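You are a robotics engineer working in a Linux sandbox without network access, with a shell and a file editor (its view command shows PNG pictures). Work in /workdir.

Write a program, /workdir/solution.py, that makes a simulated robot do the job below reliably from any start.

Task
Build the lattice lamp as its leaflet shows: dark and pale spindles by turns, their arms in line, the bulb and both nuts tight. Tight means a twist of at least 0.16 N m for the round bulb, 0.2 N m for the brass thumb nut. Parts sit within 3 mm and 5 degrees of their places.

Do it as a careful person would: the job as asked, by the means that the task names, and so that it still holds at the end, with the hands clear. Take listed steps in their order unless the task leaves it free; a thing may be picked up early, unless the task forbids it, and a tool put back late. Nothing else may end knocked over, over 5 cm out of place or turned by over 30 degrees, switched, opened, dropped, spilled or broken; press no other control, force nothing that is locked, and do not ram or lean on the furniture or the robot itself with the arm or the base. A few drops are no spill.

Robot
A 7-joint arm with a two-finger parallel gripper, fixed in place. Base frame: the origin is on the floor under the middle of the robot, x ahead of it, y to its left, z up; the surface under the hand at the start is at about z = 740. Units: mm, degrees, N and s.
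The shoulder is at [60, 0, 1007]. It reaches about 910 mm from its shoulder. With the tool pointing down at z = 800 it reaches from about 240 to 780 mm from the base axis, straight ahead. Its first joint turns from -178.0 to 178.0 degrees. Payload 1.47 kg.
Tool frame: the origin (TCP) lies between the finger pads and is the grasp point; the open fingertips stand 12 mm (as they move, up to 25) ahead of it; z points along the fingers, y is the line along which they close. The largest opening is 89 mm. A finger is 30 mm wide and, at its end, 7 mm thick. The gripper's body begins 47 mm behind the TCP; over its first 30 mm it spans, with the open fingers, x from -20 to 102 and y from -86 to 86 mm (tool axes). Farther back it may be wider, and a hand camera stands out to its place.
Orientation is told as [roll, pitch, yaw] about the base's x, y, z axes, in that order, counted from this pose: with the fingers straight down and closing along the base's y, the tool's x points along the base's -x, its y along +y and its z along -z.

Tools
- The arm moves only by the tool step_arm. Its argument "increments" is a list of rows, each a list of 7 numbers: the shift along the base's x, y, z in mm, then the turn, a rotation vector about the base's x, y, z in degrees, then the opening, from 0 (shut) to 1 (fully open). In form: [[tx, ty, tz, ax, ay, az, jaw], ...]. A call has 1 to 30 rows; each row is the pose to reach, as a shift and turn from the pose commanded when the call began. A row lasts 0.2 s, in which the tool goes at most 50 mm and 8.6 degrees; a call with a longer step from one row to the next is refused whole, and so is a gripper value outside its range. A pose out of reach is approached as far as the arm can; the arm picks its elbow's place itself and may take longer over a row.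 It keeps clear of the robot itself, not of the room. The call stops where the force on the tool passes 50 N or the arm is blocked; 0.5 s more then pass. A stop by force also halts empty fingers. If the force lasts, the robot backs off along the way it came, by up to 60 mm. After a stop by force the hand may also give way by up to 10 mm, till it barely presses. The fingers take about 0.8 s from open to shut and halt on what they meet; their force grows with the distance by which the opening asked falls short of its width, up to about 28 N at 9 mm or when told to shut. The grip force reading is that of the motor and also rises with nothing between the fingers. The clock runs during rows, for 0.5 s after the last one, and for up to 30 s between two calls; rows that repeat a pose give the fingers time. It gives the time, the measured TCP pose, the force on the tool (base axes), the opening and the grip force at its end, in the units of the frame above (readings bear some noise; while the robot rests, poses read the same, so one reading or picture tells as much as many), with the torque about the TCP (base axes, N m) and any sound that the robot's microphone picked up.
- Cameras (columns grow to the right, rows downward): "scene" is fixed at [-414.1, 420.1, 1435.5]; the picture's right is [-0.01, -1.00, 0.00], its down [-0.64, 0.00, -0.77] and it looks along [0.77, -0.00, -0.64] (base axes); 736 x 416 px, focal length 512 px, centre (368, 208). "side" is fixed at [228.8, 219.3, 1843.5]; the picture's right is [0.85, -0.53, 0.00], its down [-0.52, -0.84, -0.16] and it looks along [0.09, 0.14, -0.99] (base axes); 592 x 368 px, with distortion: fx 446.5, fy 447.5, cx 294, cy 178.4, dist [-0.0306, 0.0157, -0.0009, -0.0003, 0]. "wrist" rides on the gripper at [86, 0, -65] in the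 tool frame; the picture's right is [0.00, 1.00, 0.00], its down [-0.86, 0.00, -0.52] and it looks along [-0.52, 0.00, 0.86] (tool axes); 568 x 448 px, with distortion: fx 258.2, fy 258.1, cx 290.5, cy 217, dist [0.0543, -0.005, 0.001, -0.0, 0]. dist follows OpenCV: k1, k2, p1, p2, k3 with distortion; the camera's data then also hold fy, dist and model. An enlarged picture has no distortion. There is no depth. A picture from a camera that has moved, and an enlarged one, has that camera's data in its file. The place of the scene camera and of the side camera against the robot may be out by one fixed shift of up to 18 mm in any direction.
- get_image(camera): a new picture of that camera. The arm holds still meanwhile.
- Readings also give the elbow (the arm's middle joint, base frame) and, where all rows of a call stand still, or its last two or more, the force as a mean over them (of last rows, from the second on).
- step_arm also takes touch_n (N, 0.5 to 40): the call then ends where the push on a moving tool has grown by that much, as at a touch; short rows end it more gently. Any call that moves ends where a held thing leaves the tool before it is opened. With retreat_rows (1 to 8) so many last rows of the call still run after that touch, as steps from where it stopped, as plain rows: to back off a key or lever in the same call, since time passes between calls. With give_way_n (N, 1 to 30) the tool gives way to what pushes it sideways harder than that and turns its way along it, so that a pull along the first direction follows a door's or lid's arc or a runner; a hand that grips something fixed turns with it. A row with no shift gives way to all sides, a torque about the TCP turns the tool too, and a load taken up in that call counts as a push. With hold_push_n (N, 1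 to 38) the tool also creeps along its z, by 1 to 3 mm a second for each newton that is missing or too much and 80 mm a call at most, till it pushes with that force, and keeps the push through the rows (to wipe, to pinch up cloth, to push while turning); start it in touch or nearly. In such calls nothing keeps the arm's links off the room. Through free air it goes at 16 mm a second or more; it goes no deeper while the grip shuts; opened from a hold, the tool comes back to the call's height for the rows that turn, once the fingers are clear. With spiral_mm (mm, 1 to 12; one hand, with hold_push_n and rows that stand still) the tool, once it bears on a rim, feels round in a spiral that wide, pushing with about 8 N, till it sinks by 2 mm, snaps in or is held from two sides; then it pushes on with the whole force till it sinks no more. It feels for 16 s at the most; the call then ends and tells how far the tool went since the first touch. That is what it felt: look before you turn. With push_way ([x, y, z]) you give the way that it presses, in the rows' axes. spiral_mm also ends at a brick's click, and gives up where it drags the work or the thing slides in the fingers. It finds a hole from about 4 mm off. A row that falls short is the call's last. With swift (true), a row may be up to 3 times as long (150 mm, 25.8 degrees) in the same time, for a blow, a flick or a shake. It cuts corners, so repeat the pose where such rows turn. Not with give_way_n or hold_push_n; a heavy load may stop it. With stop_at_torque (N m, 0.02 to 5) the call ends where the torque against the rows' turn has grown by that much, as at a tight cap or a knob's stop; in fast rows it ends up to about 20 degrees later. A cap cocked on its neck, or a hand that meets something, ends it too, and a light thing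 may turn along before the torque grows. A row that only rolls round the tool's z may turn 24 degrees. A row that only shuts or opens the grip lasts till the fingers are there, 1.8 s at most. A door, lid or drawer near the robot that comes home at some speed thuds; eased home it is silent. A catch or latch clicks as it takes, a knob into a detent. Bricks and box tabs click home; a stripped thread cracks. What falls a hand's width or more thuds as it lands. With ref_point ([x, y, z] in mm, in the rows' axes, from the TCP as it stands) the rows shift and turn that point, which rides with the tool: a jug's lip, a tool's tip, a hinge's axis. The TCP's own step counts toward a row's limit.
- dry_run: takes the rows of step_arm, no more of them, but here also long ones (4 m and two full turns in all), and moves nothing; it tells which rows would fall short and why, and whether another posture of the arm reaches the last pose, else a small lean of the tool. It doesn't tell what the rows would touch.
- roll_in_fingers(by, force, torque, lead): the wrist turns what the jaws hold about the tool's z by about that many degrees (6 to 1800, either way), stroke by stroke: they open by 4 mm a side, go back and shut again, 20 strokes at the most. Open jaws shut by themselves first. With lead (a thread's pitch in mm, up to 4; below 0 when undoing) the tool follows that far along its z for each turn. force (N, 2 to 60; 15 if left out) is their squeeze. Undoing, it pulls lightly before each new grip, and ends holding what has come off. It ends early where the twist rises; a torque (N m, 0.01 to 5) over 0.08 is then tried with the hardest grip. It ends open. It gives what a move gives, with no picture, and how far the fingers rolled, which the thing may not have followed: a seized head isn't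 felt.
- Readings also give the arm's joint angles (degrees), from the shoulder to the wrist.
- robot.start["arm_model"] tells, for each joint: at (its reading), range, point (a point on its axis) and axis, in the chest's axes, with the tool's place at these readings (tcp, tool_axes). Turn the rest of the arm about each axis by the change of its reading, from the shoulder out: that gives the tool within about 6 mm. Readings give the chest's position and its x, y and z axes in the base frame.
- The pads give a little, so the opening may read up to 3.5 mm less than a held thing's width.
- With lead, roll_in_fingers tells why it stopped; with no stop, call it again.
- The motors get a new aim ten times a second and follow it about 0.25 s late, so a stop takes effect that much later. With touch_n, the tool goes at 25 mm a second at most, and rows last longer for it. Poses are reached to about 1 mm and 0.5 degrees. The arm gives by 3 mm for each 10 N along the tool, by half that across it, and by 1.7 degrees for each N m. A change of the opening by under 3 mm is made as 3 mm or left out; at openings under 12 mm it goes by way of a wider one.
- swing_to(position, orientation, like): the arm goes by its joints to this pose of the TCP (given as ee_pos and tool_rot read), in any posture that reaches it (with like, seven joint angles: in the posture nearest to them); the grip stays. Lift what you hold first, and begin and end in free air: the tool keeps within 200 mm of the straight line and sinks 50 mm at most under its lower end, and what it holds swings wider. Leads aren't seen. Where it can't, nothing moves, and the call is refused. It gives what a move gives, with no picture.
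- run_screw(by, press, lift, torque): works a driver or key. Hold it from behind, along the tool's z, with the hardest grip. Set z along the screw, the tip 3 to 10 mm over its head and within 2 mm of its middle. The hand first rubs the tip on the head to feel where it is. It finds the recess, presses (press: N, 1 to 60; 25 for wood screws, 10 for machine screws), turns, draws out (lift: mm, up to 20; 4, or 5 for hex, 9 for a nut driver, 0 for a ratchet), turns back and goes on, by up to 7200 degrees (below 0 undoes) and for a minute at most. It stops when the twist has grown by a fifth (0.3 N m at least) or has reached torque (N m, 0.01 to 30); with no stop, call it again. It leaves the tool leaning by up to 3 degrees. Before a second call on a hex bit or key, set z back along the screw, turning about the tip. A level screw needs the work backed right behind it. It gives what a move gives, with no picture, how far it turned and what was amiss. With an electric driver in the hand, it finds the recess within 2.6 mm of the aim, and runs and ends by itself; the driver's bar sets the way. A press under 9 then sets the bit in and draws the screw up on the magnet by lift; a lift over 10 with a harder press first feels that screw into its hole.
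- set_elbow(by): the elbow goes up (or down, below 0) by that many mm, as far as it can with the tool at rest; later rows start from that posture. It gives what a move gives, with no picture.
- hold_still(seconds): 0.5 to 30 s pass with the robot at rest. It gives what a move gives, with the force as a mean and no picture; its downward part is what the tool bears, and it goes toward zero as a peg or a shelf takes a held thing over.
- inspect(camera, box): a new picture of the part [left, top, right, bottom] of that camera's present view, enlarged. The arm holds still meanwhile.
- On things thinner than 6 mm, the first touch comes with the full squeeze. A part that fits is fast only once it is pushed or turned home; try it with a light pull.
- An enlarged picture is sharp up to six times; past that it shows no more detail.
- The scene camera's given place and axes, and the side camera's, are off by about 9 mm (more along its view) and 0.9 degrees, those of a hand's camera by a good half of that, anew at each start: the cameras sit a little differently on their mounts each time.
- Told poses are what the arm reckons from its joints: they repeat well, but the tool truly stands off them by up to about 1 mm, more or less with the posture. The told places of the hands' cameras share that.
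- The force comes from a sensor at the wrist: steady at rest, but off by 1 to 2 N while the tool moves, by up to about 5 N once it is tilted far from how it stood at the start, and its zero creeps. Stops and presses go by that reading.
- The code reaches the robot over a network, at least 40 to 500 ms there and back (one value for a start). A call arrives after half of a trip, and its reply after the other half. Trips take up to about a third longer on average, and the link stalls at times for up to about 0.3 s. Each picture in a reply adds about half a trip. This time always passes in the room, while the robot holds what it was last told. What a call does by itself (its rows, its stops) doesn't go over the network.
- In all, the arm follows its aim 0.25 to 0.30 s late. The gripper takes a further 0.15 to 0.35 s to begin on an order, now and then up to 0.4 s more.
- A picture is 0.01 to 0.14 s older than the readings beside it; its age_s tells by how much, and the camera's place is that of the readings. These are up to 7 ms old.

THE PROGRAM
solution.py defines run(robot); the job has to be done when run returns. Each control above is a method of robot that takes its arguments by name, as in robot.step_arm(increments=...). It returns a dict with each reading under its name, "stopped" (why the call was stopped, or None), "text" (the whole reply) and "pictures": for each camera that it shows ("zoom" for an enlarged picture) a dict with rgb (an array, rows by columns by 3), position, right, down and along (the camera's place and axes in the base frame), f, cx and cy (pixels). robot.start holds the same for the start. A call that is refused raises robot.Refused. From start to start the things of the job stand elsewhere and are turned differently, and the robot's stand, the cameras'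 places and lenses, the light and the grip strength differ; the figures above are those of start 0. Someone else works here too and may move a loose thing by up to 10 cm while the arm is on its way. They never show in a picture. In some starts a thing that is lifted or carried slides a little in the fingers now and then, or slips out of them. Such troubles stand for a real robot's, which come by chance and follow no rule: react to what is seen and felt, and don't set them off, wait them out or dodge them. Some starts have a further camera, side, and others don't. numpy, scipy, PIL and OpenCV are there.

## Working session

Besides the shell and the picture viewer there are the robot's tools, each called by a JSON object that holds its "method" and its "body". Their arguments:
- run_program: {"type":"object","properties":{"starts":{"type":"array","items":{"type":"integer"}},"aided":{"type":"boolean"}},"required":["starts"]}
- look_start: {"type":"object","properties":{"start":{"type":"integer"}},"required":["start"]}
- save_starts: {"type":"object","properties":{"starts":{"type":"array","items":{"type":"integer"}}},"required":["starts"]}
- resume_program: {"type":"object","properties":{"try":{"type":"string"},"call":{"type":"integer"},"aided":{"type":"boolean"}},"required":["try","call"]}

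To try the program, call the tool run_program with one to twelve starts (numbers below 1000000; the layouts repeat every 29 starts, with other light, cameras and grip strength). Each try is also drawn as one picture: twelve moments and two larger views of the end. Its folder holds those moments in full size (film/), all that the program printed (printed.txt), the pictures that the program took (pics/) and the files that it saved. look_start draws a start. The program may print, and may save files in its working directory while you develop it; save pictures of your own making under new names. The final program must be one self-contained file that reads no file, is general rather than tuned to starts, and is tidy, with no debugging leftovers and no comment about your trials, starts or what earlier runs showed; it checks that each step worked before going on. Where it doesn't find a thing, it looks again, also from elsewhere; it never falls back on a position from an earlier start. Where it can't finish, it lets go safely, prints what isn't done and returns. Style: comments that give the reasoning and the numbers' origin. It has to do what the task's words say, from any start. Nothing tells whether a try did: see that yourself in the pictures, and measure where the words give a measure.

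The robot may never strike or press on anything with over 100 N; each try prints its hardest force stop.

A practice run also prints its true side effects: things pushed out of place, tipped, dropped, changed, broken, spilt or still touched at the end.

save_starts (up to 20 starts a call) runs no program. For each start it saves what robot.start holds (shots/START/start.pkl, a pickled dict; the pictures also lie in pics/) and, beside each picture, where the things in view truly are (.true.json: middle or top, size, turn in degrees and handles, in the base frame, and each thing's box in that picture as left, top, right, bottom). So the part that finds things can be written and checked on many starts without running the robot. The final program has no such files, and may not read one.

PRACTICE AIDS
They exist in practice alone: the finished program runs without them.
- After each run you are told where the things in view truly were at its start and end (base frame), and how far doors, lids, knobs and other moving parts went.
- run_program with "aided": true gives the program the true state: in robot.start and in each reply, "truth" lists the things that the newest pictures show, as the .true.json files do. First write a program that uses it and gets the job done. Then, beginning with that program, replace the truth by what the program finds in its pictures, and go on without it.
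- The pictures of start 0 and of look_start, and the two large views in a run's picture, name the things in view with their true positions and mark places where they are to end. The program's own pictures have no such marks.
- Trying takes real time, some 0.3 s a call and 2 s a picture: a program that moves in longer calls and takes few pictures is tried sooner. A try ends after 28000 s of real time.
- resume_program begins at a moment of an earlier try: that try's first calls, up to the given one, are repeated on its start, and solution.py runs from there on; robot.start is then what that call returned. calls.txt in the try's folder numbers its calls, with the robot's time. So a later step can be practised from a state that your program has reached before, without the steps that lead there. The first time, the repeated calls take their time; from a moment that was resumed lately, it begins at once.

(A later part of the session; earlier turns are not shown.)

{"method": "run_program", "body": {"starts": [0,1,2,10,23]}}

```text
start 0: the program ran to its end; ended at 239 s after 142 calls; force stops 0; side effects: none; picture: runs/047_start0/film.png
truly, at the start (base frame, mm): weighted lamp plinth middle [444.0, 391.0, 845.0], turned -49.0 degrees; dark spindle middle [317.0, 771.0, 780.0], turned 69.0 degrees; dark spindle middle [260.0, 681.0, 791.0], turned -45.0 degrees; dark spindle middle [363.0, 713.0, 780.0], turned -96.0 degrees; dark spindle middle [327.0, 613.0, 791.0], turned -45.0 degrees; dark spindle middle [398.0, 639.0, 780.0], turned 14.0 degrees; pale spindle middle [576.0, 216.0, 791.0], turned -45.0 degrees; pale spindle middle [610.0, 182.0, 791.0], turned -45.0 degrees; pale spindle middle [666.0, 206.0, 780.0], turned -49.0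 degrees; pale spindle middle [592.0, 100.0, 780.0], turned 140.0 degrees; pale spindle middle [711.0, 81.0, 791.0], turned -45.0 degrees; bored post middle [144.0, 359.0, 771.0], turned -154.0 degrees; bored post middle [129.0, 692.0, 751.0], turned -34.0 degrees; bored post middle [441.0, 607.0, 771.0], turned 114.0 degrees; bored post middle [220.0, 797.0, 771.0], turned 28.0 degrees; middle rail middle [102.0, 536.0, 750.0], turned 136.0 degrees
truly, at the end (base frame, mm): weighted lamp plinth middle [444.0, 391.0, 845.0], turned -49.0 degrees; dark spindle middle [317.0, 771.0, 780.0], turned 69.0 degrees; dark spindle middle [260.0, 681.0, 791.0], turned -45.0 degrees; dark spindle middle [363.0, 713.0, 780.0], turned -96.0 degrees; dark spindle middle [327.0, 613.0, 791.0], turned -45.0 degrees; dark spindle middle [398.0, 639.0, 780.0], turned 14.0 degrees; pale spindle middle [576.0, 216.0, 791.0], turned -45.0 degrees; pale spindle middle [610.0, 182.0, 791.0], turned -45.0 degrees; pale spindle middle [666.0, 206.0, 780.0], turned -49.0 degrees; pale spindle middle [592.0, 100.0, 780.0], turned 140.0 degrees; pale spindle middle [711.0, 81.0, 791.0], turned -45.0 degrees; bored post middle [144.0, 359.0, 771.0], turned -154.0 degrees; bored post middle [129.0, 692.0, 751.0], turned -34.0 degrees; bored post middle [441.0, 607.0, 771.0], turned 114.0 degrees; bored post middle [220.0, 797.0, 771.0], turned 28.0 degrees; middle rail middle [102.0, 536.0, 750.0], turned 136.0 degrees
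undone [] ['drop']

start 1: the program ran to its end; ended at 726 s after 366 calls; force stops 0; side effects: none; picture: runs/047_start1/film.png
truly, at the start (base frame, mm): weighted lamp plinth middle [446.0, 311.0, 845.0], turned 57.0 degrees; dark spindle middle [161.0, 766.0, 780.0], turned -4.0 degrees; dark spindle middle [224.0, 646.0, 791.0], turned -45.0 degrees; dark spindle middle [258.0, 612.0, 791.0], turned -45.0 degrees; dark spindle middle [356.0, 605.0, 780.0], turned -82.0 degrees; dark spindle middle [326.0, 544.0, 791.0], turned -45.0 degrees; pale spindle middle [484.0, 150.0, 780.0], turned -77.0 degrees; pale spindle middle [520.0, 119.0, 780.0], turned -139.0 degrees; pale spindle middle [608.0, 113.0, 791.0], turned -45.0 degrees; pale spindle middle [642.0, 79.0, 791.0], turned -45.0 degrees; pale spindle middle [725.0, -11.0, 780.0], turned 87.0 degrees; bored post middle [299.0, 689.0, 771.0], turned -124.0 degrees; bored post middle [115.0, 527.0, 771.0], turned -176.0 degrees; bored post middle [114.0, 664.0, 771.0], turned -149.0 degrees; bored post middle [68.0, 594.0, 771.0], turned -170.0 degrees; middle rail middle [128.0, 353.0, 750.0], turned -40.0 degrees
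truly, at the end (base frame, mm): weighted lamp plinth middle [446.0, 311.0, 845.0], turned 57.0 degrees; dark spindle middle [161.0, 766.0, 780.0], turned -4.0 degrees; dark spindle middle [224.0, 646.0, 791.0], turned -45.0 degrees; dark spindle middle [258.0, 612.0, 791.0], turned -45.0 degrees; dark spindle middle [356.0, 605.0, 780.0], turned -82.0 degrees; dark spindle middle [326.0, 544.0, 791.0], turned -45.0 degrees; pale spindle middle [484.0, 150.0, 780.0], turned -77.0 degrees; pale spindle middle [520.0, 119.0, 780.0], turned -139.0 degrees; pale spindle middle [609.0, 116.0, 791.0], turned -43.0 degrees; pale spindle middle [644.0, 83.0, 791.0], turned -43.0 degrees; pale spindle middle [729.0, 6.0, 780.0], turned 96.0 degrees; bored post middle [299.0, 689.0, 771.0], turned -124.0 degrees; bored post middle [115.0, 527.0, 771.0], turned -176.0 degrees; bored post middle [114.0, 664.0, 771.0], turned -149.0 degrees; bored post middle [68.0, 594.0, 771.0], turned -170.0 degrees; middle rail middle [128.0, 353.0, 750.0], turned -40.0 degrees
undone ['panel'] ['drop']

start 2: the program ran to its end; ended at 226 s after 143 calls; force stops 0; side effects: none; picture: runs/047_start2/film.png
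truly, at the start (base frame, mm): weighted lamp plinth middle [496.0, -54.0, 845.0], turned 0.0 degrees; dark spindle middle [438.0, 397.0, 780.0], turned -164.0 degrees; dark spindle middle [549.0, 336.0, 791.0], turned -79.0 degrees; dark spindle middle [558.0, 289.0, 791.0], turned -79.0 degrees; dark spindle middle [567.0, 242.0, 791.0], turned -79.0 degrees; dark spindle middle [576.0, 195.0, 791.0], turned -79.0 degrees; pale spindle middle [415.0, -189.0, 780.0], turned -147.0 degrees; pale spindle middle [477.0, -301.0, 791.0], turned -98.0 degrees; pale spindle middle [471.0, -349.0, 791.0], turned -98.0 degrees; pale spindle middle [464.0, -396.0, 791.0], turned -98.0 degrees; pale spindle middle [370.0, -495.0, 780.0], turned 82.0 degrees; bored post middle [275.0, 147.0, 771.0], turned -111.0 degrees; bored post middle [643.0, 97.0, 771.0], turned 136.0 degrees; bored post middle [406.0, 269.0, 771.0], turned 18.0 degrees; bored post middle [670.0, 332.0, 771.0], turned 90.0 degrees; middle rail middle [321.0, 244.0, 750.0], turned -90.0 degrees
truly, at the end (base frame, mm): weighted lamp plinth middle [496.0, -54.0, 845.0], turned 0.0 degrees; dark spindle middle [438.0, 397.0, 780.0], turned -164.0 degrees; dark spindle middle [549.0, 336.0, 791.0], turned -79.0 degrees; dark spindle middle [558.0, 289.0, 791.0], turned -79.0 degrees; dark spindle middle [567.0, 242.0, 791.0], turned -79.0 degrees; dark spindle middle [576.0, 195.0, 791.0], turned -79.0 degrees; pale spindle middle [415.0, -189.0, 780.0], turned -147.0 degrees; pale spindle middle [477.0, -301.0, 791.0], turned -98.0 degrees; pale spindle middle [471.0, -349.0, 791.0], turned -98.0 degrees; pale spindle middle [464.0, -396.0, 791.0], turned -98.0 degrees; pale spindle middle [370.0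, -495.0, 780.0], turned 82.0 degrees; bored post middle [275.0, 147.0, 771.0], turned -111.0 degrees; bored post middle [643.0, 97.0, 771.0], turned 136.0 degrees; bored post middle [406.0, 269.0, 771.0], turned 18.0 degrees; bored post middle [670.0, 332.0, 771.0], turned 90.0 degrees; middle rail middle [321.0, 244.0, 750.0], turned -90.0 degrees
undone [] ['drop']

start 10: the program ran to its end; ended at 245 s after 153 calls; force stops 0; side effects: none; picture: runs/047_start10/film.png
truly, at the start (base frame, mm): weighted lamp plinth middle [583.0, 282.0, 845.0], turned -137.0 degrees; dark spindle middle [376.0, 677.0, 780.0], turned 132.0 degrees; dark spindle middle [438.0, 619.0, 780.0], turned 174.0 degrees; dark spindle middle [397.0, 523.0, 791.0], turned -52.0 degrees; dark spindle middle [426.0, 485.0, 791.0], turned -52.0 degrees; dark spindle middle [489.0, 537.0, 780.0], turned -5.0 degrees; pale spindle middle [734.0, 95.0, 791.0], turned -50.0 degrees; pale spindle middle [670.0, 32.0, 780.0], turned 107.0 degrees; pale spindle middle [661.0, -22.0, 780.0], turned -27.0 degrees; pale spindle middle [827.0, -14.0, 791.0], turned -50.0 degrees; pale spindle middle [858.0, -51.0, 791.0], turned -50.0 degrees; bored post middle [232.0, 646.0, 771.0], turned 76.0 degrees; bored post middle [173.0, 532.0, 783.0], turned 122.0 degrees; bored post middle [289.0, 204.0, 771.0], turned 88.0 degrees; bored post middle [407.0, 308.0, 771.0], turned -65.0 degrees; middle rail middle [174.0, 424.0, 750.0], turned 139.0 degrees
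truly, at the end (base frame, mm): weighted lamp plinth middle [583.0, 282.0, 845.0], turned -137.0 degrees; dark spindle middle [376.0, 677.0, 780.0], turned 132.0 degrees; dark spindle middle [438.0, 619.0, 780.0], turned 174.0 degrees; dark spindle middle [397.0, 523.0, 791.0], turned -52.0 degrees; dark spindle middle [426.0, 485.0, 791.0], turned -52.0 degrees; dark spindle middle [489.0, 537.0, 780.0], turned -5.0 degrees; pale spindle middle [734.0, 95.0, 791.0], turned -50.0 degrees; pale spindle middle [670.0, 32.0, 780.0], turned 107.0 degrees; pale spindle middle [661.0, -22.0, 780.0], turned -27.0 degrees; pale spindle middle [827.0, -14.0, 791.0], turned -50.0 degrees; pale spindle middle [858.0, -51.0, 791.0], turned -50.0 degrees; bored post middle [232.0, 646.0, 771.0], turned 76.0 degrees; bored post middle [173.0, 532.0, 783.0], turned 122.0 degrees; bored post middle [289.0, 204.0, 771.0], turned 88.0 degrees; bored post middle [407.0, 308.0, 771.0], turned -65.0 degrees; middle rail middle [174.0, 424.0, 750.0], turned 139.0 degrees
undone [] ['drop']

start 23: the program ran to its end; ended at 244 s after 156 calls; force stops 0; side effects: none; picture: runs/047_start23/film.png
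truly, at the start (base frame, mm): weighted lamp plinth middle [524.0, 256.0, 845.0], turned -43.0 degrees; dark spindle middle [242.0, 588.0, 791.0], turned -43.0 degrees; dark spindle middle [277.0, 555.0, 791.0], turned -43.0 degrees; dark spindle middle [441.0, 564.0, 780.0], turned -15.0 degrees; dark spindle middle [347.0, 489.0, 791.0], turned -43.0 degrees; dark spindle middle [516.0, 448.0, 780.0], turned -41.0 degrees; pale spindle middle [547.0, 58.0, 780.0], turned -35.0 degrees; pale spindle middle [682.0, 52.0, 791.0], turned -41.0 degrees; pale spindle middle [648.0, -17.0, 780.0], turned 171.0 degrees; pale spindle middle [755.0, -11.0, 791.0], turned -41.0 degrees; pale spindle middle [754.0, -153.0, 780.0], turned 122.0 degrees; bored post middle [323.0, 641.0, 771.0], turned -4.0 degrees; bored post middle [187.0, 527.0, 771.0], turned -103.0 degrees; bored post middle [377.0, 586.0, 771.0], turned -123.0 degrees; bored post middle [146.0, 492.0, 771.0], turned 72.0 degrees; middle rail middle [218.0, 340.0, 750.0], turned -58.0 degrees
truly, at the end (base frame, mm): weighted lamp plinth middle [524.0, 256.0, 845.0], turned -43.0 degrees; dark spindle middle [243.0, 588.0, 791.0], turned -43.0 degrees; dark spindle middle [278.0, 555.0, 791.0], turned -43.0 degrees; dark spindle middle [441.0, 564.0, 780.0], turned -15.0 degrees; dark spindle middle [348.0, 489.0, 791.0], turned -43.0 degrees; dark spindle middle [516.0, 448.0, 780.0], turned -41.0 degrees; pale spindle middle [547.0, 58.0, 780.0], turned -35.0 degrees; pale spindle middle [682.0, 52.0, 791.0], turned -41.0 degrees; pale spindle middle [648.0, -17.0, 780.0], turned 171.0 degrees; pale spindle middle [755.0, -11.0, 791.0], turned -41.0 degrees; pale spindle middle [754.0, -153.0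, 780.0], turned 122.0 degrees; bored post middle [323.0, 641.0, 771.0], turned -4.0 degrees; bored post middle [188.0, 527.0, 771.0], turned -103.0 degrees; bored post middle [377.0, 586.0, 771.0], turned -123.0 degrees; bored post middle [156.0, 477.0, 771.0], turned 63.0 degrees; middle rail middle [218.0, 340.0, 750.0], turned -58.0 degrees
undone ['panel'] ['drop']
```

```bash
cd /workdir; ls runs | tail -20; wc -l src/*; grep -v '^  #' runs/047_start1/log.txt | cut -c1-220 | head -150
```

```text
045_start102
045_start103
045_start104
045_start105
045_start106
045_start107
045_start108
045_start109
045_start110
045_start111
046_start112
046_start113
046_start114
046_start115
046_start116
047_start0
047_start1
047_start10
047_start2
047_start23
   236 src/10_shapes.py
   100 src/20_models.py
   324 src/30_vision.py
   438 src/40_search.py
   165 src/45_grips.py
   181 src/50_arm.py
   363 src/60_plan.py
   416 src/70_work.py
   441 src/80_build.py
  2664 total
recognise 79s missing {} gone []
  + pegs 0.44/0.71 [184.0, 547.0, 755.0] lean 0 
  + middle rail 0.44/0.74 [128.0, 353.0, 750.0] lean 0 
  + rack 0.40/0.75 [608.0, 113.0, 750.0] lean 0 
  + top rail 0.38/0.64 [409.0, 46.0, 758.0] lean 0 
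  + leaflet 0.28/0.74 [544.0, 587.0, 871.0] lean 0 
  + rack 0.27/0.63 [258.0, 612.0, 750.0] lean 0 
  + holder 0.48/0.75 [584.0, -11.0, 751.0] lean 0 
  + panel 0.09/0.60 [662.0, 210.0, 829.0] lean 2 
  + nut 0.57/0.77 [553.0, 71.0, 752.0] lean 0 
  + nut 0.52/0.74 [446.0, 115.0, 752.0] lean 0 
  + bulb 0.51/0.76 [596.0, -147.0, 758.0] lean 70 
  + post 0.34/0.67 [115.0, 527.0, 771.0] lean 0 
  + post 0.31/0.66 [114.0, 664.0, 771.0] lean 0 
  + post 0.26/0.65 [299.0, 690.0, 771.0] lean 0 
  + post 0.26/0.65 [68.0, 594.0, 771.0] lean 0 
  + dark spindle 0.21/0.58 [161.0, 766.0, 780.0] lean 0 
  + dark spindle 0.18/0.56 [258.0, 612.0, 791.0] lean 0 
  + dark spindle 0.18/0.55 [326.0, 544.0, 791.0] lean 0 
  + dark spindle 0.18/0.54 [356.0, 606.0, 780.0] lean 0 
  + dark spindle 0.18/0.56 [224.0, 646.0, 791.0] lean 0 
  + pale spindle 0.14/0.56 [521.0, 119.0, 780.0] lean 0 
  + pale spindle 0.11/0.53 [484.0, 150.0, 780.0] lean 0 
  + pale spindle 0.11/0.50 [642.0, 80.0, 791.0] lean 0 
  + pale spindle 0.11/0.50 [726.0, -11.0, 780.0] lean 0 
  + pale spindle 0.10/0.49 [608.0, 113.0, 791.0] lean 0 
  + stand 0.00/0.00 [661.0, 209.0, 757.0] lean 0 
  rejected [('dark spindle', 0.06, [225.0, 645.0, 774.0]), ('post', 0.05, [153.0, 991.0, 766.0]), ('dark spindle', 0.05, [349.0, 616.0, 769.0])]
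CHECKPOINT 70 BUILD panel t 89.4
confirm panel 0.80/974 [658.6, 205.9, 752.7, 3.2, 0.0, 145.5]
plan panel cost 0.4 tilt 0 final True take [606.0, 253.1, 914.4, -176.8, 0.0, 145.5] put [489.2, 366.6, 932.3, 177.0, -0.0, 56.8] 0.1s
look 90 panel 0.84/303 [-0.1, -0.1, 0.0, 0.1, -0.1, -0.0] 
plan panel cost -2.4 tilt 0 final True take [605.7, 252.7, 914.4, -176.9, 0.0, 145.5] put [489.2, 366.6, 932.3, 177.0, -0.0, 56.8] 0.1s
take 94 0.77/594 [0.1, 0.2, -0.0, 0.0, -0.0, -0.0]  w 2.8
PRINT LAID FLAT [ 721. -126.]
PRINT panel: laid flat
CHECKPOINT 104 RECOVER panel t 188.4
TRUTH []
recognise 3s missing {} gone []
+ panel 0.64/0.84 [715.0, -142.0, 741.0] lean 90 
  rejected [('panel', 0.01, [716.0, -68.0, 821.0]), ('panel', 0.01, [671.0, -220.0, 827.0]), ('panel', 0.01, [617.0, -153.0, 827.0])]
CHECKPOINT 126 BUILD panel t 228.9
confirm panel 0.83/1095 [721.5, -217.1, 741.1, 90.0, 0.3, -175.2]
LEVER cost 14.6 flat True push [-60.0, 0.0, 130.0] panel [721.5, -217.1, 741.1, 90.0, 0.3, -175.2] corners [1.5, 1.4, 0.7, 0.6] tools [664.2, -251.2, 765.9, 176.0, 0.0, 4.8] [659.3, -193.5, 765.9, 176.0, 0.0, 4.8]
LEVERED False 36.4
PRINT panel: the panel was shoved against something and is looked for anew
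CHECKPOINT 154 RECOVER panel t 280.0
TRUTH []
recognise 3s missing {} gone []
+ panel 0.67/0.86 [721.0, -96.0, 741.0] lean 90 
  rejected [('panel', 0.01, [726.0, -23.0, 820.0]), ('panel', 0.0, [669.0, -136.0, 827.0])]
CHECKPOINT 177 BUILD panel t 317.7
confirm panel 0.88/948 [714.5, -170.5, 741.0, 89.8, 0.1, 175.0]
LEVER cost 13.7 flat True push [-60.0, 0.0, 130.0] panel [714.5, -170.5, 741.0, 89.8, 0.1, 175.0] corners [1.2, 1.7, 0.8, 1.3] tools [652.2, -194.4, 765.9, 176.0, 0.0, -5.0] [654.1, -172.8, 765.9, 176.0, 0.0, -5.0]
LEVERED False 36.4
PRINT panel: the panel was shoved against something and is looked for anew
CHECKPOINT 203 RECOVER panel t 367.5
TRUTH []
recognise 19s missing {} gone []
+ panel 0.62/0.81 [724.0, -85.0, 741.0] lean 90 
+ pale spindle 0.15/-0.65 [727.0, -4.0, 780.0] lean 0 
  rejected [('pale spindle', 0.04, [526.0, 109.0, 760.0]), ('pale spindle', 0.02, [626.0, 111.0, 791.0]), ('pale spindle', 0.01, [722.0, -7.0, 768.0])]
CHECKPOINT 226 BUILD panel t 407.6
confirm panel 0.85/1000 [714.9, -159.0, 741.2, 89.8, 0.1, 173.1]
LEVER cost 11.0 flat True push [-60.0, 0.0, 130.0] panel [714.9, -159.0, 741.2, 89.8, 0.1, 173.1] corners [1.3, 1.9, 1.0, 1.5] tools [651.8, -180.8, 765.9, 176.0, 0.0, -6.9] [653.8, -164.7, 765.9, 176.0, 0.0, -6.9]
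LEVERED False 36.0
PRINT panel: the panel was shoved against something and is looked for anew
CHECKPOINT 250 RECOVER panel t 469.8
TRUTH []
recognise 19s missing {} gone []
+ panel 0.49/0.72 [727.0, -77.0, 741.0] lean 90 
+ pale spindle 0.13/-0.61 [728.0, 3.0, 779.0] lean 0 
  rejected [('pale spindle', 0.02, [659.0, 153.0, 762.0]), ('pale spindle', 0.01, [524.0, 109.0, 760.0]), ('pale spindle', 0.01, [615.0, 131.0, 791.0])]
CHECKPOINT 272 BUILD panel t 509.8
confirm panel 0.75/980 [715.1, -150.5, 740.7, 90.0, -0.3, 170.9]
LEVER cost 4.5 flat True  [-60.0, 0.0, 130.0] panel [715.1, -150.5, 740.7, 90.0, -0.3, 170.9] corners [0.2, 0.1, 1.2, 1.1] tools [651.2, -169.8, 765.9, 176.0, 0.0, -9.1] [671.2, -45.3, 856.0, -150.0, 0.0, -9.1]
LEVERED False 0.0
PRINT panel: the part slipped out
CHECKPOINT 306 RECOVER panel t 595.2
TRUTH []
recognise 21s missing {} gone []
+ panel 0.59/0.79 [727.0, -76.0, 741.0] lean 90 
+ pale spindle 0.12/0.59 [644.0, 82.0, 790.0] lean 0 
  rejected [('pale spindle', 0.06, [499.0, 148.0, 747.0]), ('pale spindle', 0.02, [660.0, 171.0, 765.0]), ('pale spindle', 0.02, [596.0, 191.0, 780.0])]
CHECKPOINT 328 BUILD panel t 634.1
confirm panel 0.68/1000 [739.6, -2.4, 740.4, 89.8, 0.3, -9.5]
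LEVER cost 4.5 flat True  [-60.0, 0.0, 130.0] panel [739.6, -2.4, 740.4, 89.8, 0.3, -9.5] corners [1.0, 1.5, -0.1, 0.4] tools [650.9, -168.8, 765.9, 176.0, 0.0, -9.5] [671.6, -45.4, 856.0, -150.0, 0.0, -9.5]
LEVERED False 0.0
PRINT panel: the part slipped out
CHECKPOINT 364 end t 722.1
```

```bash
cd /workdir; cat dev/x19.py; grep -v '^  #' runs/047_start23/log.txt | cut -c1-220 | head -80; grep -v '^  #' runs/047_start0/log.txt | cut -c1-220 | head -60
```

```text
# panel only, with injected drops of the panel
CK=None
ONLY=['panel']
PICS=True
class Dropper:
    def __init__(s,robot): s.r=robot; s.start=robot.start; s.Refused=robot.Refused; s.left=None
    def __getattr__(s,name): return getattr(s.r,name)
    def step_arm(s,increments,**k):
        w=_W[0]
        if s.left is not None and w.held:
            if len(increments)>=s.left:
                rows=[list(r) for r in increments[:s.left+3]]
                for r in rows[s.left-1:]: r[6]=min(1.,(w.grip.width+14)/89)
                s.r.step_arm(increments=rows); s.left=None; w.robot.n+=1
                r=dict(s.r.step_arm(increments=[[0,0,0,0,0,0,0.]])); r['stopped']='the held thing left the tool'; log('PRINT DROPPED',w.held.kind,r['ee_pos']); return r
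            s.left-=len(increments)
        return s.r.step_arm(increments=increments,**k)
def _lv(w,p,L):
    log('LEVER',f'cost {L.cost:.1f} flat',L.flat,'push' if L.raised is None else '',np.round(L.grip.point).tolist(),'panel',show(p.pose),'corners',(apply(p.pose,[[x,0,z] for x in(-90,90) for z in(0,149.5)])[:,2]-740).round(1).tolist(),'tools',show(L.tools[0]),show(L.tools[-1]))
    arm=w.arm; old=arm.follow
    def follow(poses,**k):
        if k.get('touch_n')!=25. or not PICS: return old(poses,**k)
        cuts=[0,3,8]+list(range(20,len(poses),14))+[len(poses)]
        for a,b in zip(cuts,cuts[1:]):
            r=old(poses[a:b],**k)
            pic=w.robot.inspect(camera='wrist',box=[150,120,430,340])['pictures']['zoom']; os.makedirs('v',exist_ok=True); Image.fromarray((255*(pic['rgb'][...,:3]/255.)**.7).astype('uint8')).save(f'v/{w.robot.n}l.jpg',quality=92)
            if r: return r
    arm.follow=follow
def _lvd(w,r,b,p,L): del w.arm.follow; log('LEVERED',bool(w.held),w.arm.opening); side(w,w.arm.pose[:3,3]-[0,0,80],150)
wrapm(Worker,'lever_up',_lvd,_lv)
def _top(s,*a,_old=Table.toppled):
    for q,e,t in _old(s,*a): t.sc=q; t.ed=e; yield q,e,t
Table.toppled=_top
def _lap2(w,r,b,v,**k):
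    t=w.held; match(t,[v],w.table.others(t)); m=flush(); log('along panel',v.n,k,sc(m[-1]),'change in panel axes',show(inverse(b)@w.in_hand))
Worker.look_along_panel=Worker.look_along_panel.__closure__[[c.cell_contents.__name__ if callable(c.cell_contents) else '' for c in Worker.look_along_panel.__closure__].index('look_along_panel')].cell_contents
wrapm(Worker,'look_along_panel',_lap2,lambda w,*a,**k:w.in_hand.copy())
def lay_flat(w,rng):
    tb=w.table; p=w.held; rel=Relief(tb.others(p)); keep=p.pose
    for k in range(3000):
        c=tb.plinth.centre[:2]+rng.uniform(-450,450,2); p.pose=shift(*c,741.5)@turn('z',rng.uniform(0,360))@turn('x',90)@shift(*-p.shape.centre)
        if not 280<np.linalg.norm(c-[60,0])<720 or tb.on_top(p.centre[None])[0]<90 or rel.room([shift(z=3)@p.pose],p.shape.skin)[0]<4: continue
        if not w.planner.lever(p): continue
        for flip in (0,180):
            T=p.pose@turn('x',-55)@turn('z',flip); tool=T@inverse(w.in_hand)
            if w.planner.costs(rel,np.array([tool,tool@shift(z=-30)]),30,30).max()<4:
                p.pose=keep; w.travel(shift(z=20)@tool); w.press(shift(z=-3)@tool,2.,3.); w.arm.set_opening(20.); w.held=None; tb.things.remove(p)
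                w.arm.glide(w.arm.aim@shift(z=-25),5.); log('PRINT LAID FLAT',c.round()); raise Hitch('laid flat',np.r_[c,760])
    p.pose=keep; log('no flat place')
def run(robot):
    global PATIENCE
    PATIENCE=6
    d=Dropper(robot); w=begin(d,CK); w.search=lambda kinds,_o=w.search: _o(kinds) if w.sweeps<2 and not w.places or w.table.missing('panel') else None
    rng=np.random.default_rng(int(abs(w.start0['ee_pos'][0])*10)+(CK[1] if CK else 0))
    todo=list(TODO)
    try:
        if not CK: w.survey()
        w.read_leaflet(); w.places=[p for p in w.places if any(k in p.name for k in ONLY)]
        oldf,oldp=w.fetch,w.carry
        def fetch(place):
            if todo and todo[0]=='first': todo.pop(0); d.left=int(rng.integers(5,16))
            return oldf(place)
        def carry(plan,h):
            if todo and plan.thing.kind=='panel':
                k=todo.pop(0)
                if k=='flat': lay_flat(w,rng)
                else: d.left=int(rng.integers(3,12))
            return oldp(plan,h)
        w.fetch,w.carry,w.line_up_arms,w.right_panel=fetch,carry,lambda:None,lambda p:None
        w.build(); checkpoint(w,'end'); w.empty_hand()
    except Exception as e:
        log('FAIL',repr(e),[f'{f.name}:{f.lineno}' for f in traceback.extract_tb(e.__traceback__) if f.name!='new']); checkpoint(w,'fail')
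        side(w,w.arm.pose[:3,3],70)
    builtins.print('undone',[p.name for p in w.undone()],todo)
def print(*a): log('PRINT',*a)
TODO=['flat','drop']
recognise 82s missing {} gone []
  + pegs 0.36/0.63 [290.0, 431.0, 755.0] lean 0 
  + middle rail 0.34/0.63 [218.0, 339.0, 750.0] lean 0 
  + top rail 0.32/0.57 [405.0, 144.0, 758.0] lean 0 
  + rack 0.29/0.65 [718.0, 21.0, 750.0] lean 0 
  + leaflet 0.26/0.71 [669.0, 434.0, 871.0] lean 0 
  + rack 0.24/0.58 [312.0, 521.0, 750.0] lean 0 
  + holder 0.42/0.72 [689.0, -117.0, 751.0] lean 0 
  + panel 0.09/0.58 [785.0, 112.0, 829.0] lean 1 
  + nut 0.47/0.70 [543.0, 1.0, 752.0] lean 0 
  + bulb 0.45/0.71 [590.0, -122.0, 758.0] lean 70 
  + nut 0.42/0.67 [511.0, -35.0, 752.0] lean 0 
  + post 0.30/0.63 [145.0, 492.0, 771.0] lean 0 
  + post 0.29/0.62 [186.0, 527.0, 771.0] lean 0 
  + post 0.27/0.60 [323.0, 641.0, 771.0] lean 0 
  + post 0.26/0.61 [377.0, 586.0, 771.0] lean 0 
  + dark spindle 0.18/0.54 [277.0, 555.0, 791.0] lean 0 
  + dark spindle 0.16/0.51 [242.0, 587.0, 791.0] lean 0 
  + dark spindle 0.16/0.49 [347.0, 489.0, 791.0] lean 0 
  + dark spindle 0.15/0.48 [441.0, 564.0, 780.0] lean 0 
  + pale spindle 0.14/0.51 [754.0, -153.0, 780.0] lean 0 
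  + pale spindle 0.12/0.47 [547.0, 58.0, 780.0] lean 0 
  + dark spindle 0.12/0.45 [516.0, 448.0, 780.0] lean 0 
  + pale spindle 0.11/0.49 [754.0, -11.0, 791.0] lean 0 
  + pale spindle 0.11/0.49 [647.0, -17.0, 780.0] lean 0 
  + pale spindle 0.07/0.43 [682.0, 52.0, 791.0] lean 0 
  + stand 0.00/0.00 [784.0, 111.0, 757.0] lean 0 
  rejected [('middle rail', 0.04, [927.0, -293.0, 750.0]), ('post', 0.04, [167.0, 436.0, 771.0]), ('dark spindle', 0.04, [245.0, 583.0, 772.0])]
CHECKPOINT 70 BUILD panel t 72.1
confirm panel 0.74/793 [779.9, 107.3, 751.6, 3.4, -0.1, 138.3]
plan panel cost 3.6 tilt 0 final True take [733.3, 159.5, 913.5, 178.4, -0.1, 138.3] put [571.1, 204.3, 931.9, 177.0, 0.0, -42.9] 0.1s
look 89 panel 0.85/302 [0.9, 1.0, -0.1, 0.3, -0.3, -0.1] 
plan panel cost 0.9 tilt 0 final True take [733.5, 159.8, 913.5, 178.0, -0.1, 138.2] put [468.5, 299.6, 931.9, -177.0, -0.0, 137.1] 0.0s
take 93 0.82/591 [-0.0, -0.0, 0.0, 0.0, -0.0, 0.1]  w 2.7
PRINT LAID FLAT [103. 605.]
PRINT panel: laid flat
CHECKPOINT 104 RECOVER panel t 164.8
TRUTH []
recognise 3s missing {} gone []
+ panel 0.61/0.80 [89.0, 619.0, 741.0] lean 90 
  rejected [('panel', 0.01, [146.0, 693.0, 820.0]), ('panel', 0.01, [23.0, 645.0, 824.0]), ('panel', 0.0, [181.0, 593.0, 827.0])]
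CHECKPOINT 125 BUILD panel t 196.7
confirm panel 0.72/978 [19.9, 645.9, 741.5, 90.3, 0.0, 68.5]
LEVER cost 11.8 flat True push [30.0, 0.0, 130.0] panel [19.9, 645.9, 741.5, 90.3, 0.0, 68.5] corners [1.6, 0.9, 1.5, 0.8] tools [3.7, 684.6, 765.9, -176.0, -0.0, 68.5] [51.6, 665.7, 765.9, -176.0, -0.0, 68.5]
LEVERED False 36.9
PRINT panel: the panel was shoved against something and is looked for anew
CHECKPOINT 151 RECOVER panel t 239.5
PRINT panel: 417.88142520874726 is not a number from 0 to 416
CHECKPOINT 151 RECOVER panel t 239.5
PRINT panel: 417.88142520874726 is not a number from 0 to 416
CHECKPOINT 151 RECOVER panel t 239.5
PRINT panel: 417.88142520874726 is not a number from 0 to 416
CHECKPOINT 151 RECOVER panel t 239.5
PRINT panel: 417.88142520874726 is not a number from 0 to 416
CHECKPOINT 151 end t 239.5
recognise 77s missing {} gone []
  + middle rail 0.51/0.79 [102.0, 535.0, 750.0] lean 0 
  + pegs 0.40/0.70 [184.0, 570.0, 755.0] lean 0 
  + top rail 0.37/0.63 [347.0, 270.0, 757.0] lean 0 
  + rack 0.31/0.70 [643.0, 148.0, 750.0] lean 0 
  + rack 0.30/0.65 [293.0, 646.0, 750.0] lean 0 
  + leaflet 0.25/0.70 [682.0, 481.0, 871.0] lean 0 
  + panel 0.11/0.62 [711.0, 257.0, 831.0] lean 0 
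  + nut 0.63/0.81 [436.0, 107.0, 752.0] lean 0 
  + nut 0.60/0.79 [502.0, 109.0, 752.0] lean 0 
  + bulb 0.48/0.79 [653.0, 20.0, 784.0] lean 0 
  + post 0.33/0.69 [144.0, 359.0, 771.0] lean 0 
  + post 0.33/0.63 [130.0, 691.0, 752.0] lean 90 
  + post 0.30/0.68 [220.0, 796.0, 771.0] lean 0 
  + post 0.29/0.66 [440.0, 607.0, 771.0] lean 0 
  + dark spindle 0.20/0.58 [398.0, 638.0, 780.0] lean 0 
  + dark spindle 0.20/0.59 [317.0, 770.0, 780.0] lean 0 
  + dark spindle 0.19/0.58 [327.0, 612.0, 791.0] lean 0 
  + dark spindle 0.18/0.60 [260.0, 680.0, 791.0] lean 0 
  + dark spindle 0.18/0.55 [363.0, 712.0, 780.0] lean 0 
  + pale spindle 0.15/0.53 [665.0, 206.0, 780.0] lean 0 
  + pale spindle 0.15/0.53 [592.0, 100.0, 780.0] lean 0 
  + pale spindle 0.13/0.54 [575.0, 216.0, 791.0] lean 0 
  + pale spindle 0.11/0.51 [609.0, 182.0, 791.0] lean 0 
  + pale spindle 0.08/0.47 [710.0, 80.0, 791.0] lean 0 
  + stand 0.00/0.00 [712.0, 257.0, 757.0] lean 0 
  + holder 0.00/0.00 [653.0, 20.0, 750.0] lean 0 
  rejected [('post', 0.04, [325.0, 777.0, 764.0]), ('post', 0.04, [120.0, 674.0, 771.0]), ('pale spindle', 0.04, [592.0, 202.0, 772.0])]
CHECKPOINT 69 BUILD panel t 85.3
confirm panel 0.83/882 [705.9, 253.0, 752.1, 3.2, -0.0, 130.8]
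plan panel cost 3.2 tilt 0 final True take [665.9, 310.9, 913.9, 178.2, -0.0, 130.8] put [484.7, 332.9, 931.6, 177.0, -0.0, -49.5] 0.1s
look 89 panel 0.81/294 [0.5, 0.5, -0.0, 0.1, -0.1, 0.1] 
plan panel cost 0.5 tilt 0 final True take [666.2, 311.1, 913.9, 178.1, -0.0, 130.8] put [393.8, 439.3, 931.6, -177.0, 0.0, 130.5] 0.1s
take 93 0.82/565 [0.1, 0.1, -0.0, 0.0, -0.0, 0.0]  w 2.9
no flat place
along panel 103 {} 0.80/200 change in panel axes [8.9, -0.0, -4.0, -0.0, -3.5, -0.0]
refit plinth 0.77/652 [-0.1, 0.1, -0.2, 0.0, -0.0, -0.0]
sight panel [-0.8, -0.3, 0.4, -3.6, 0.0, 0.1]
judge 141 panel True 0.78/827 [2.8, 3.4, 0.3, -2.3, 2.7, 0.1] 
CHECKPOINT 141 end t 235.9
```

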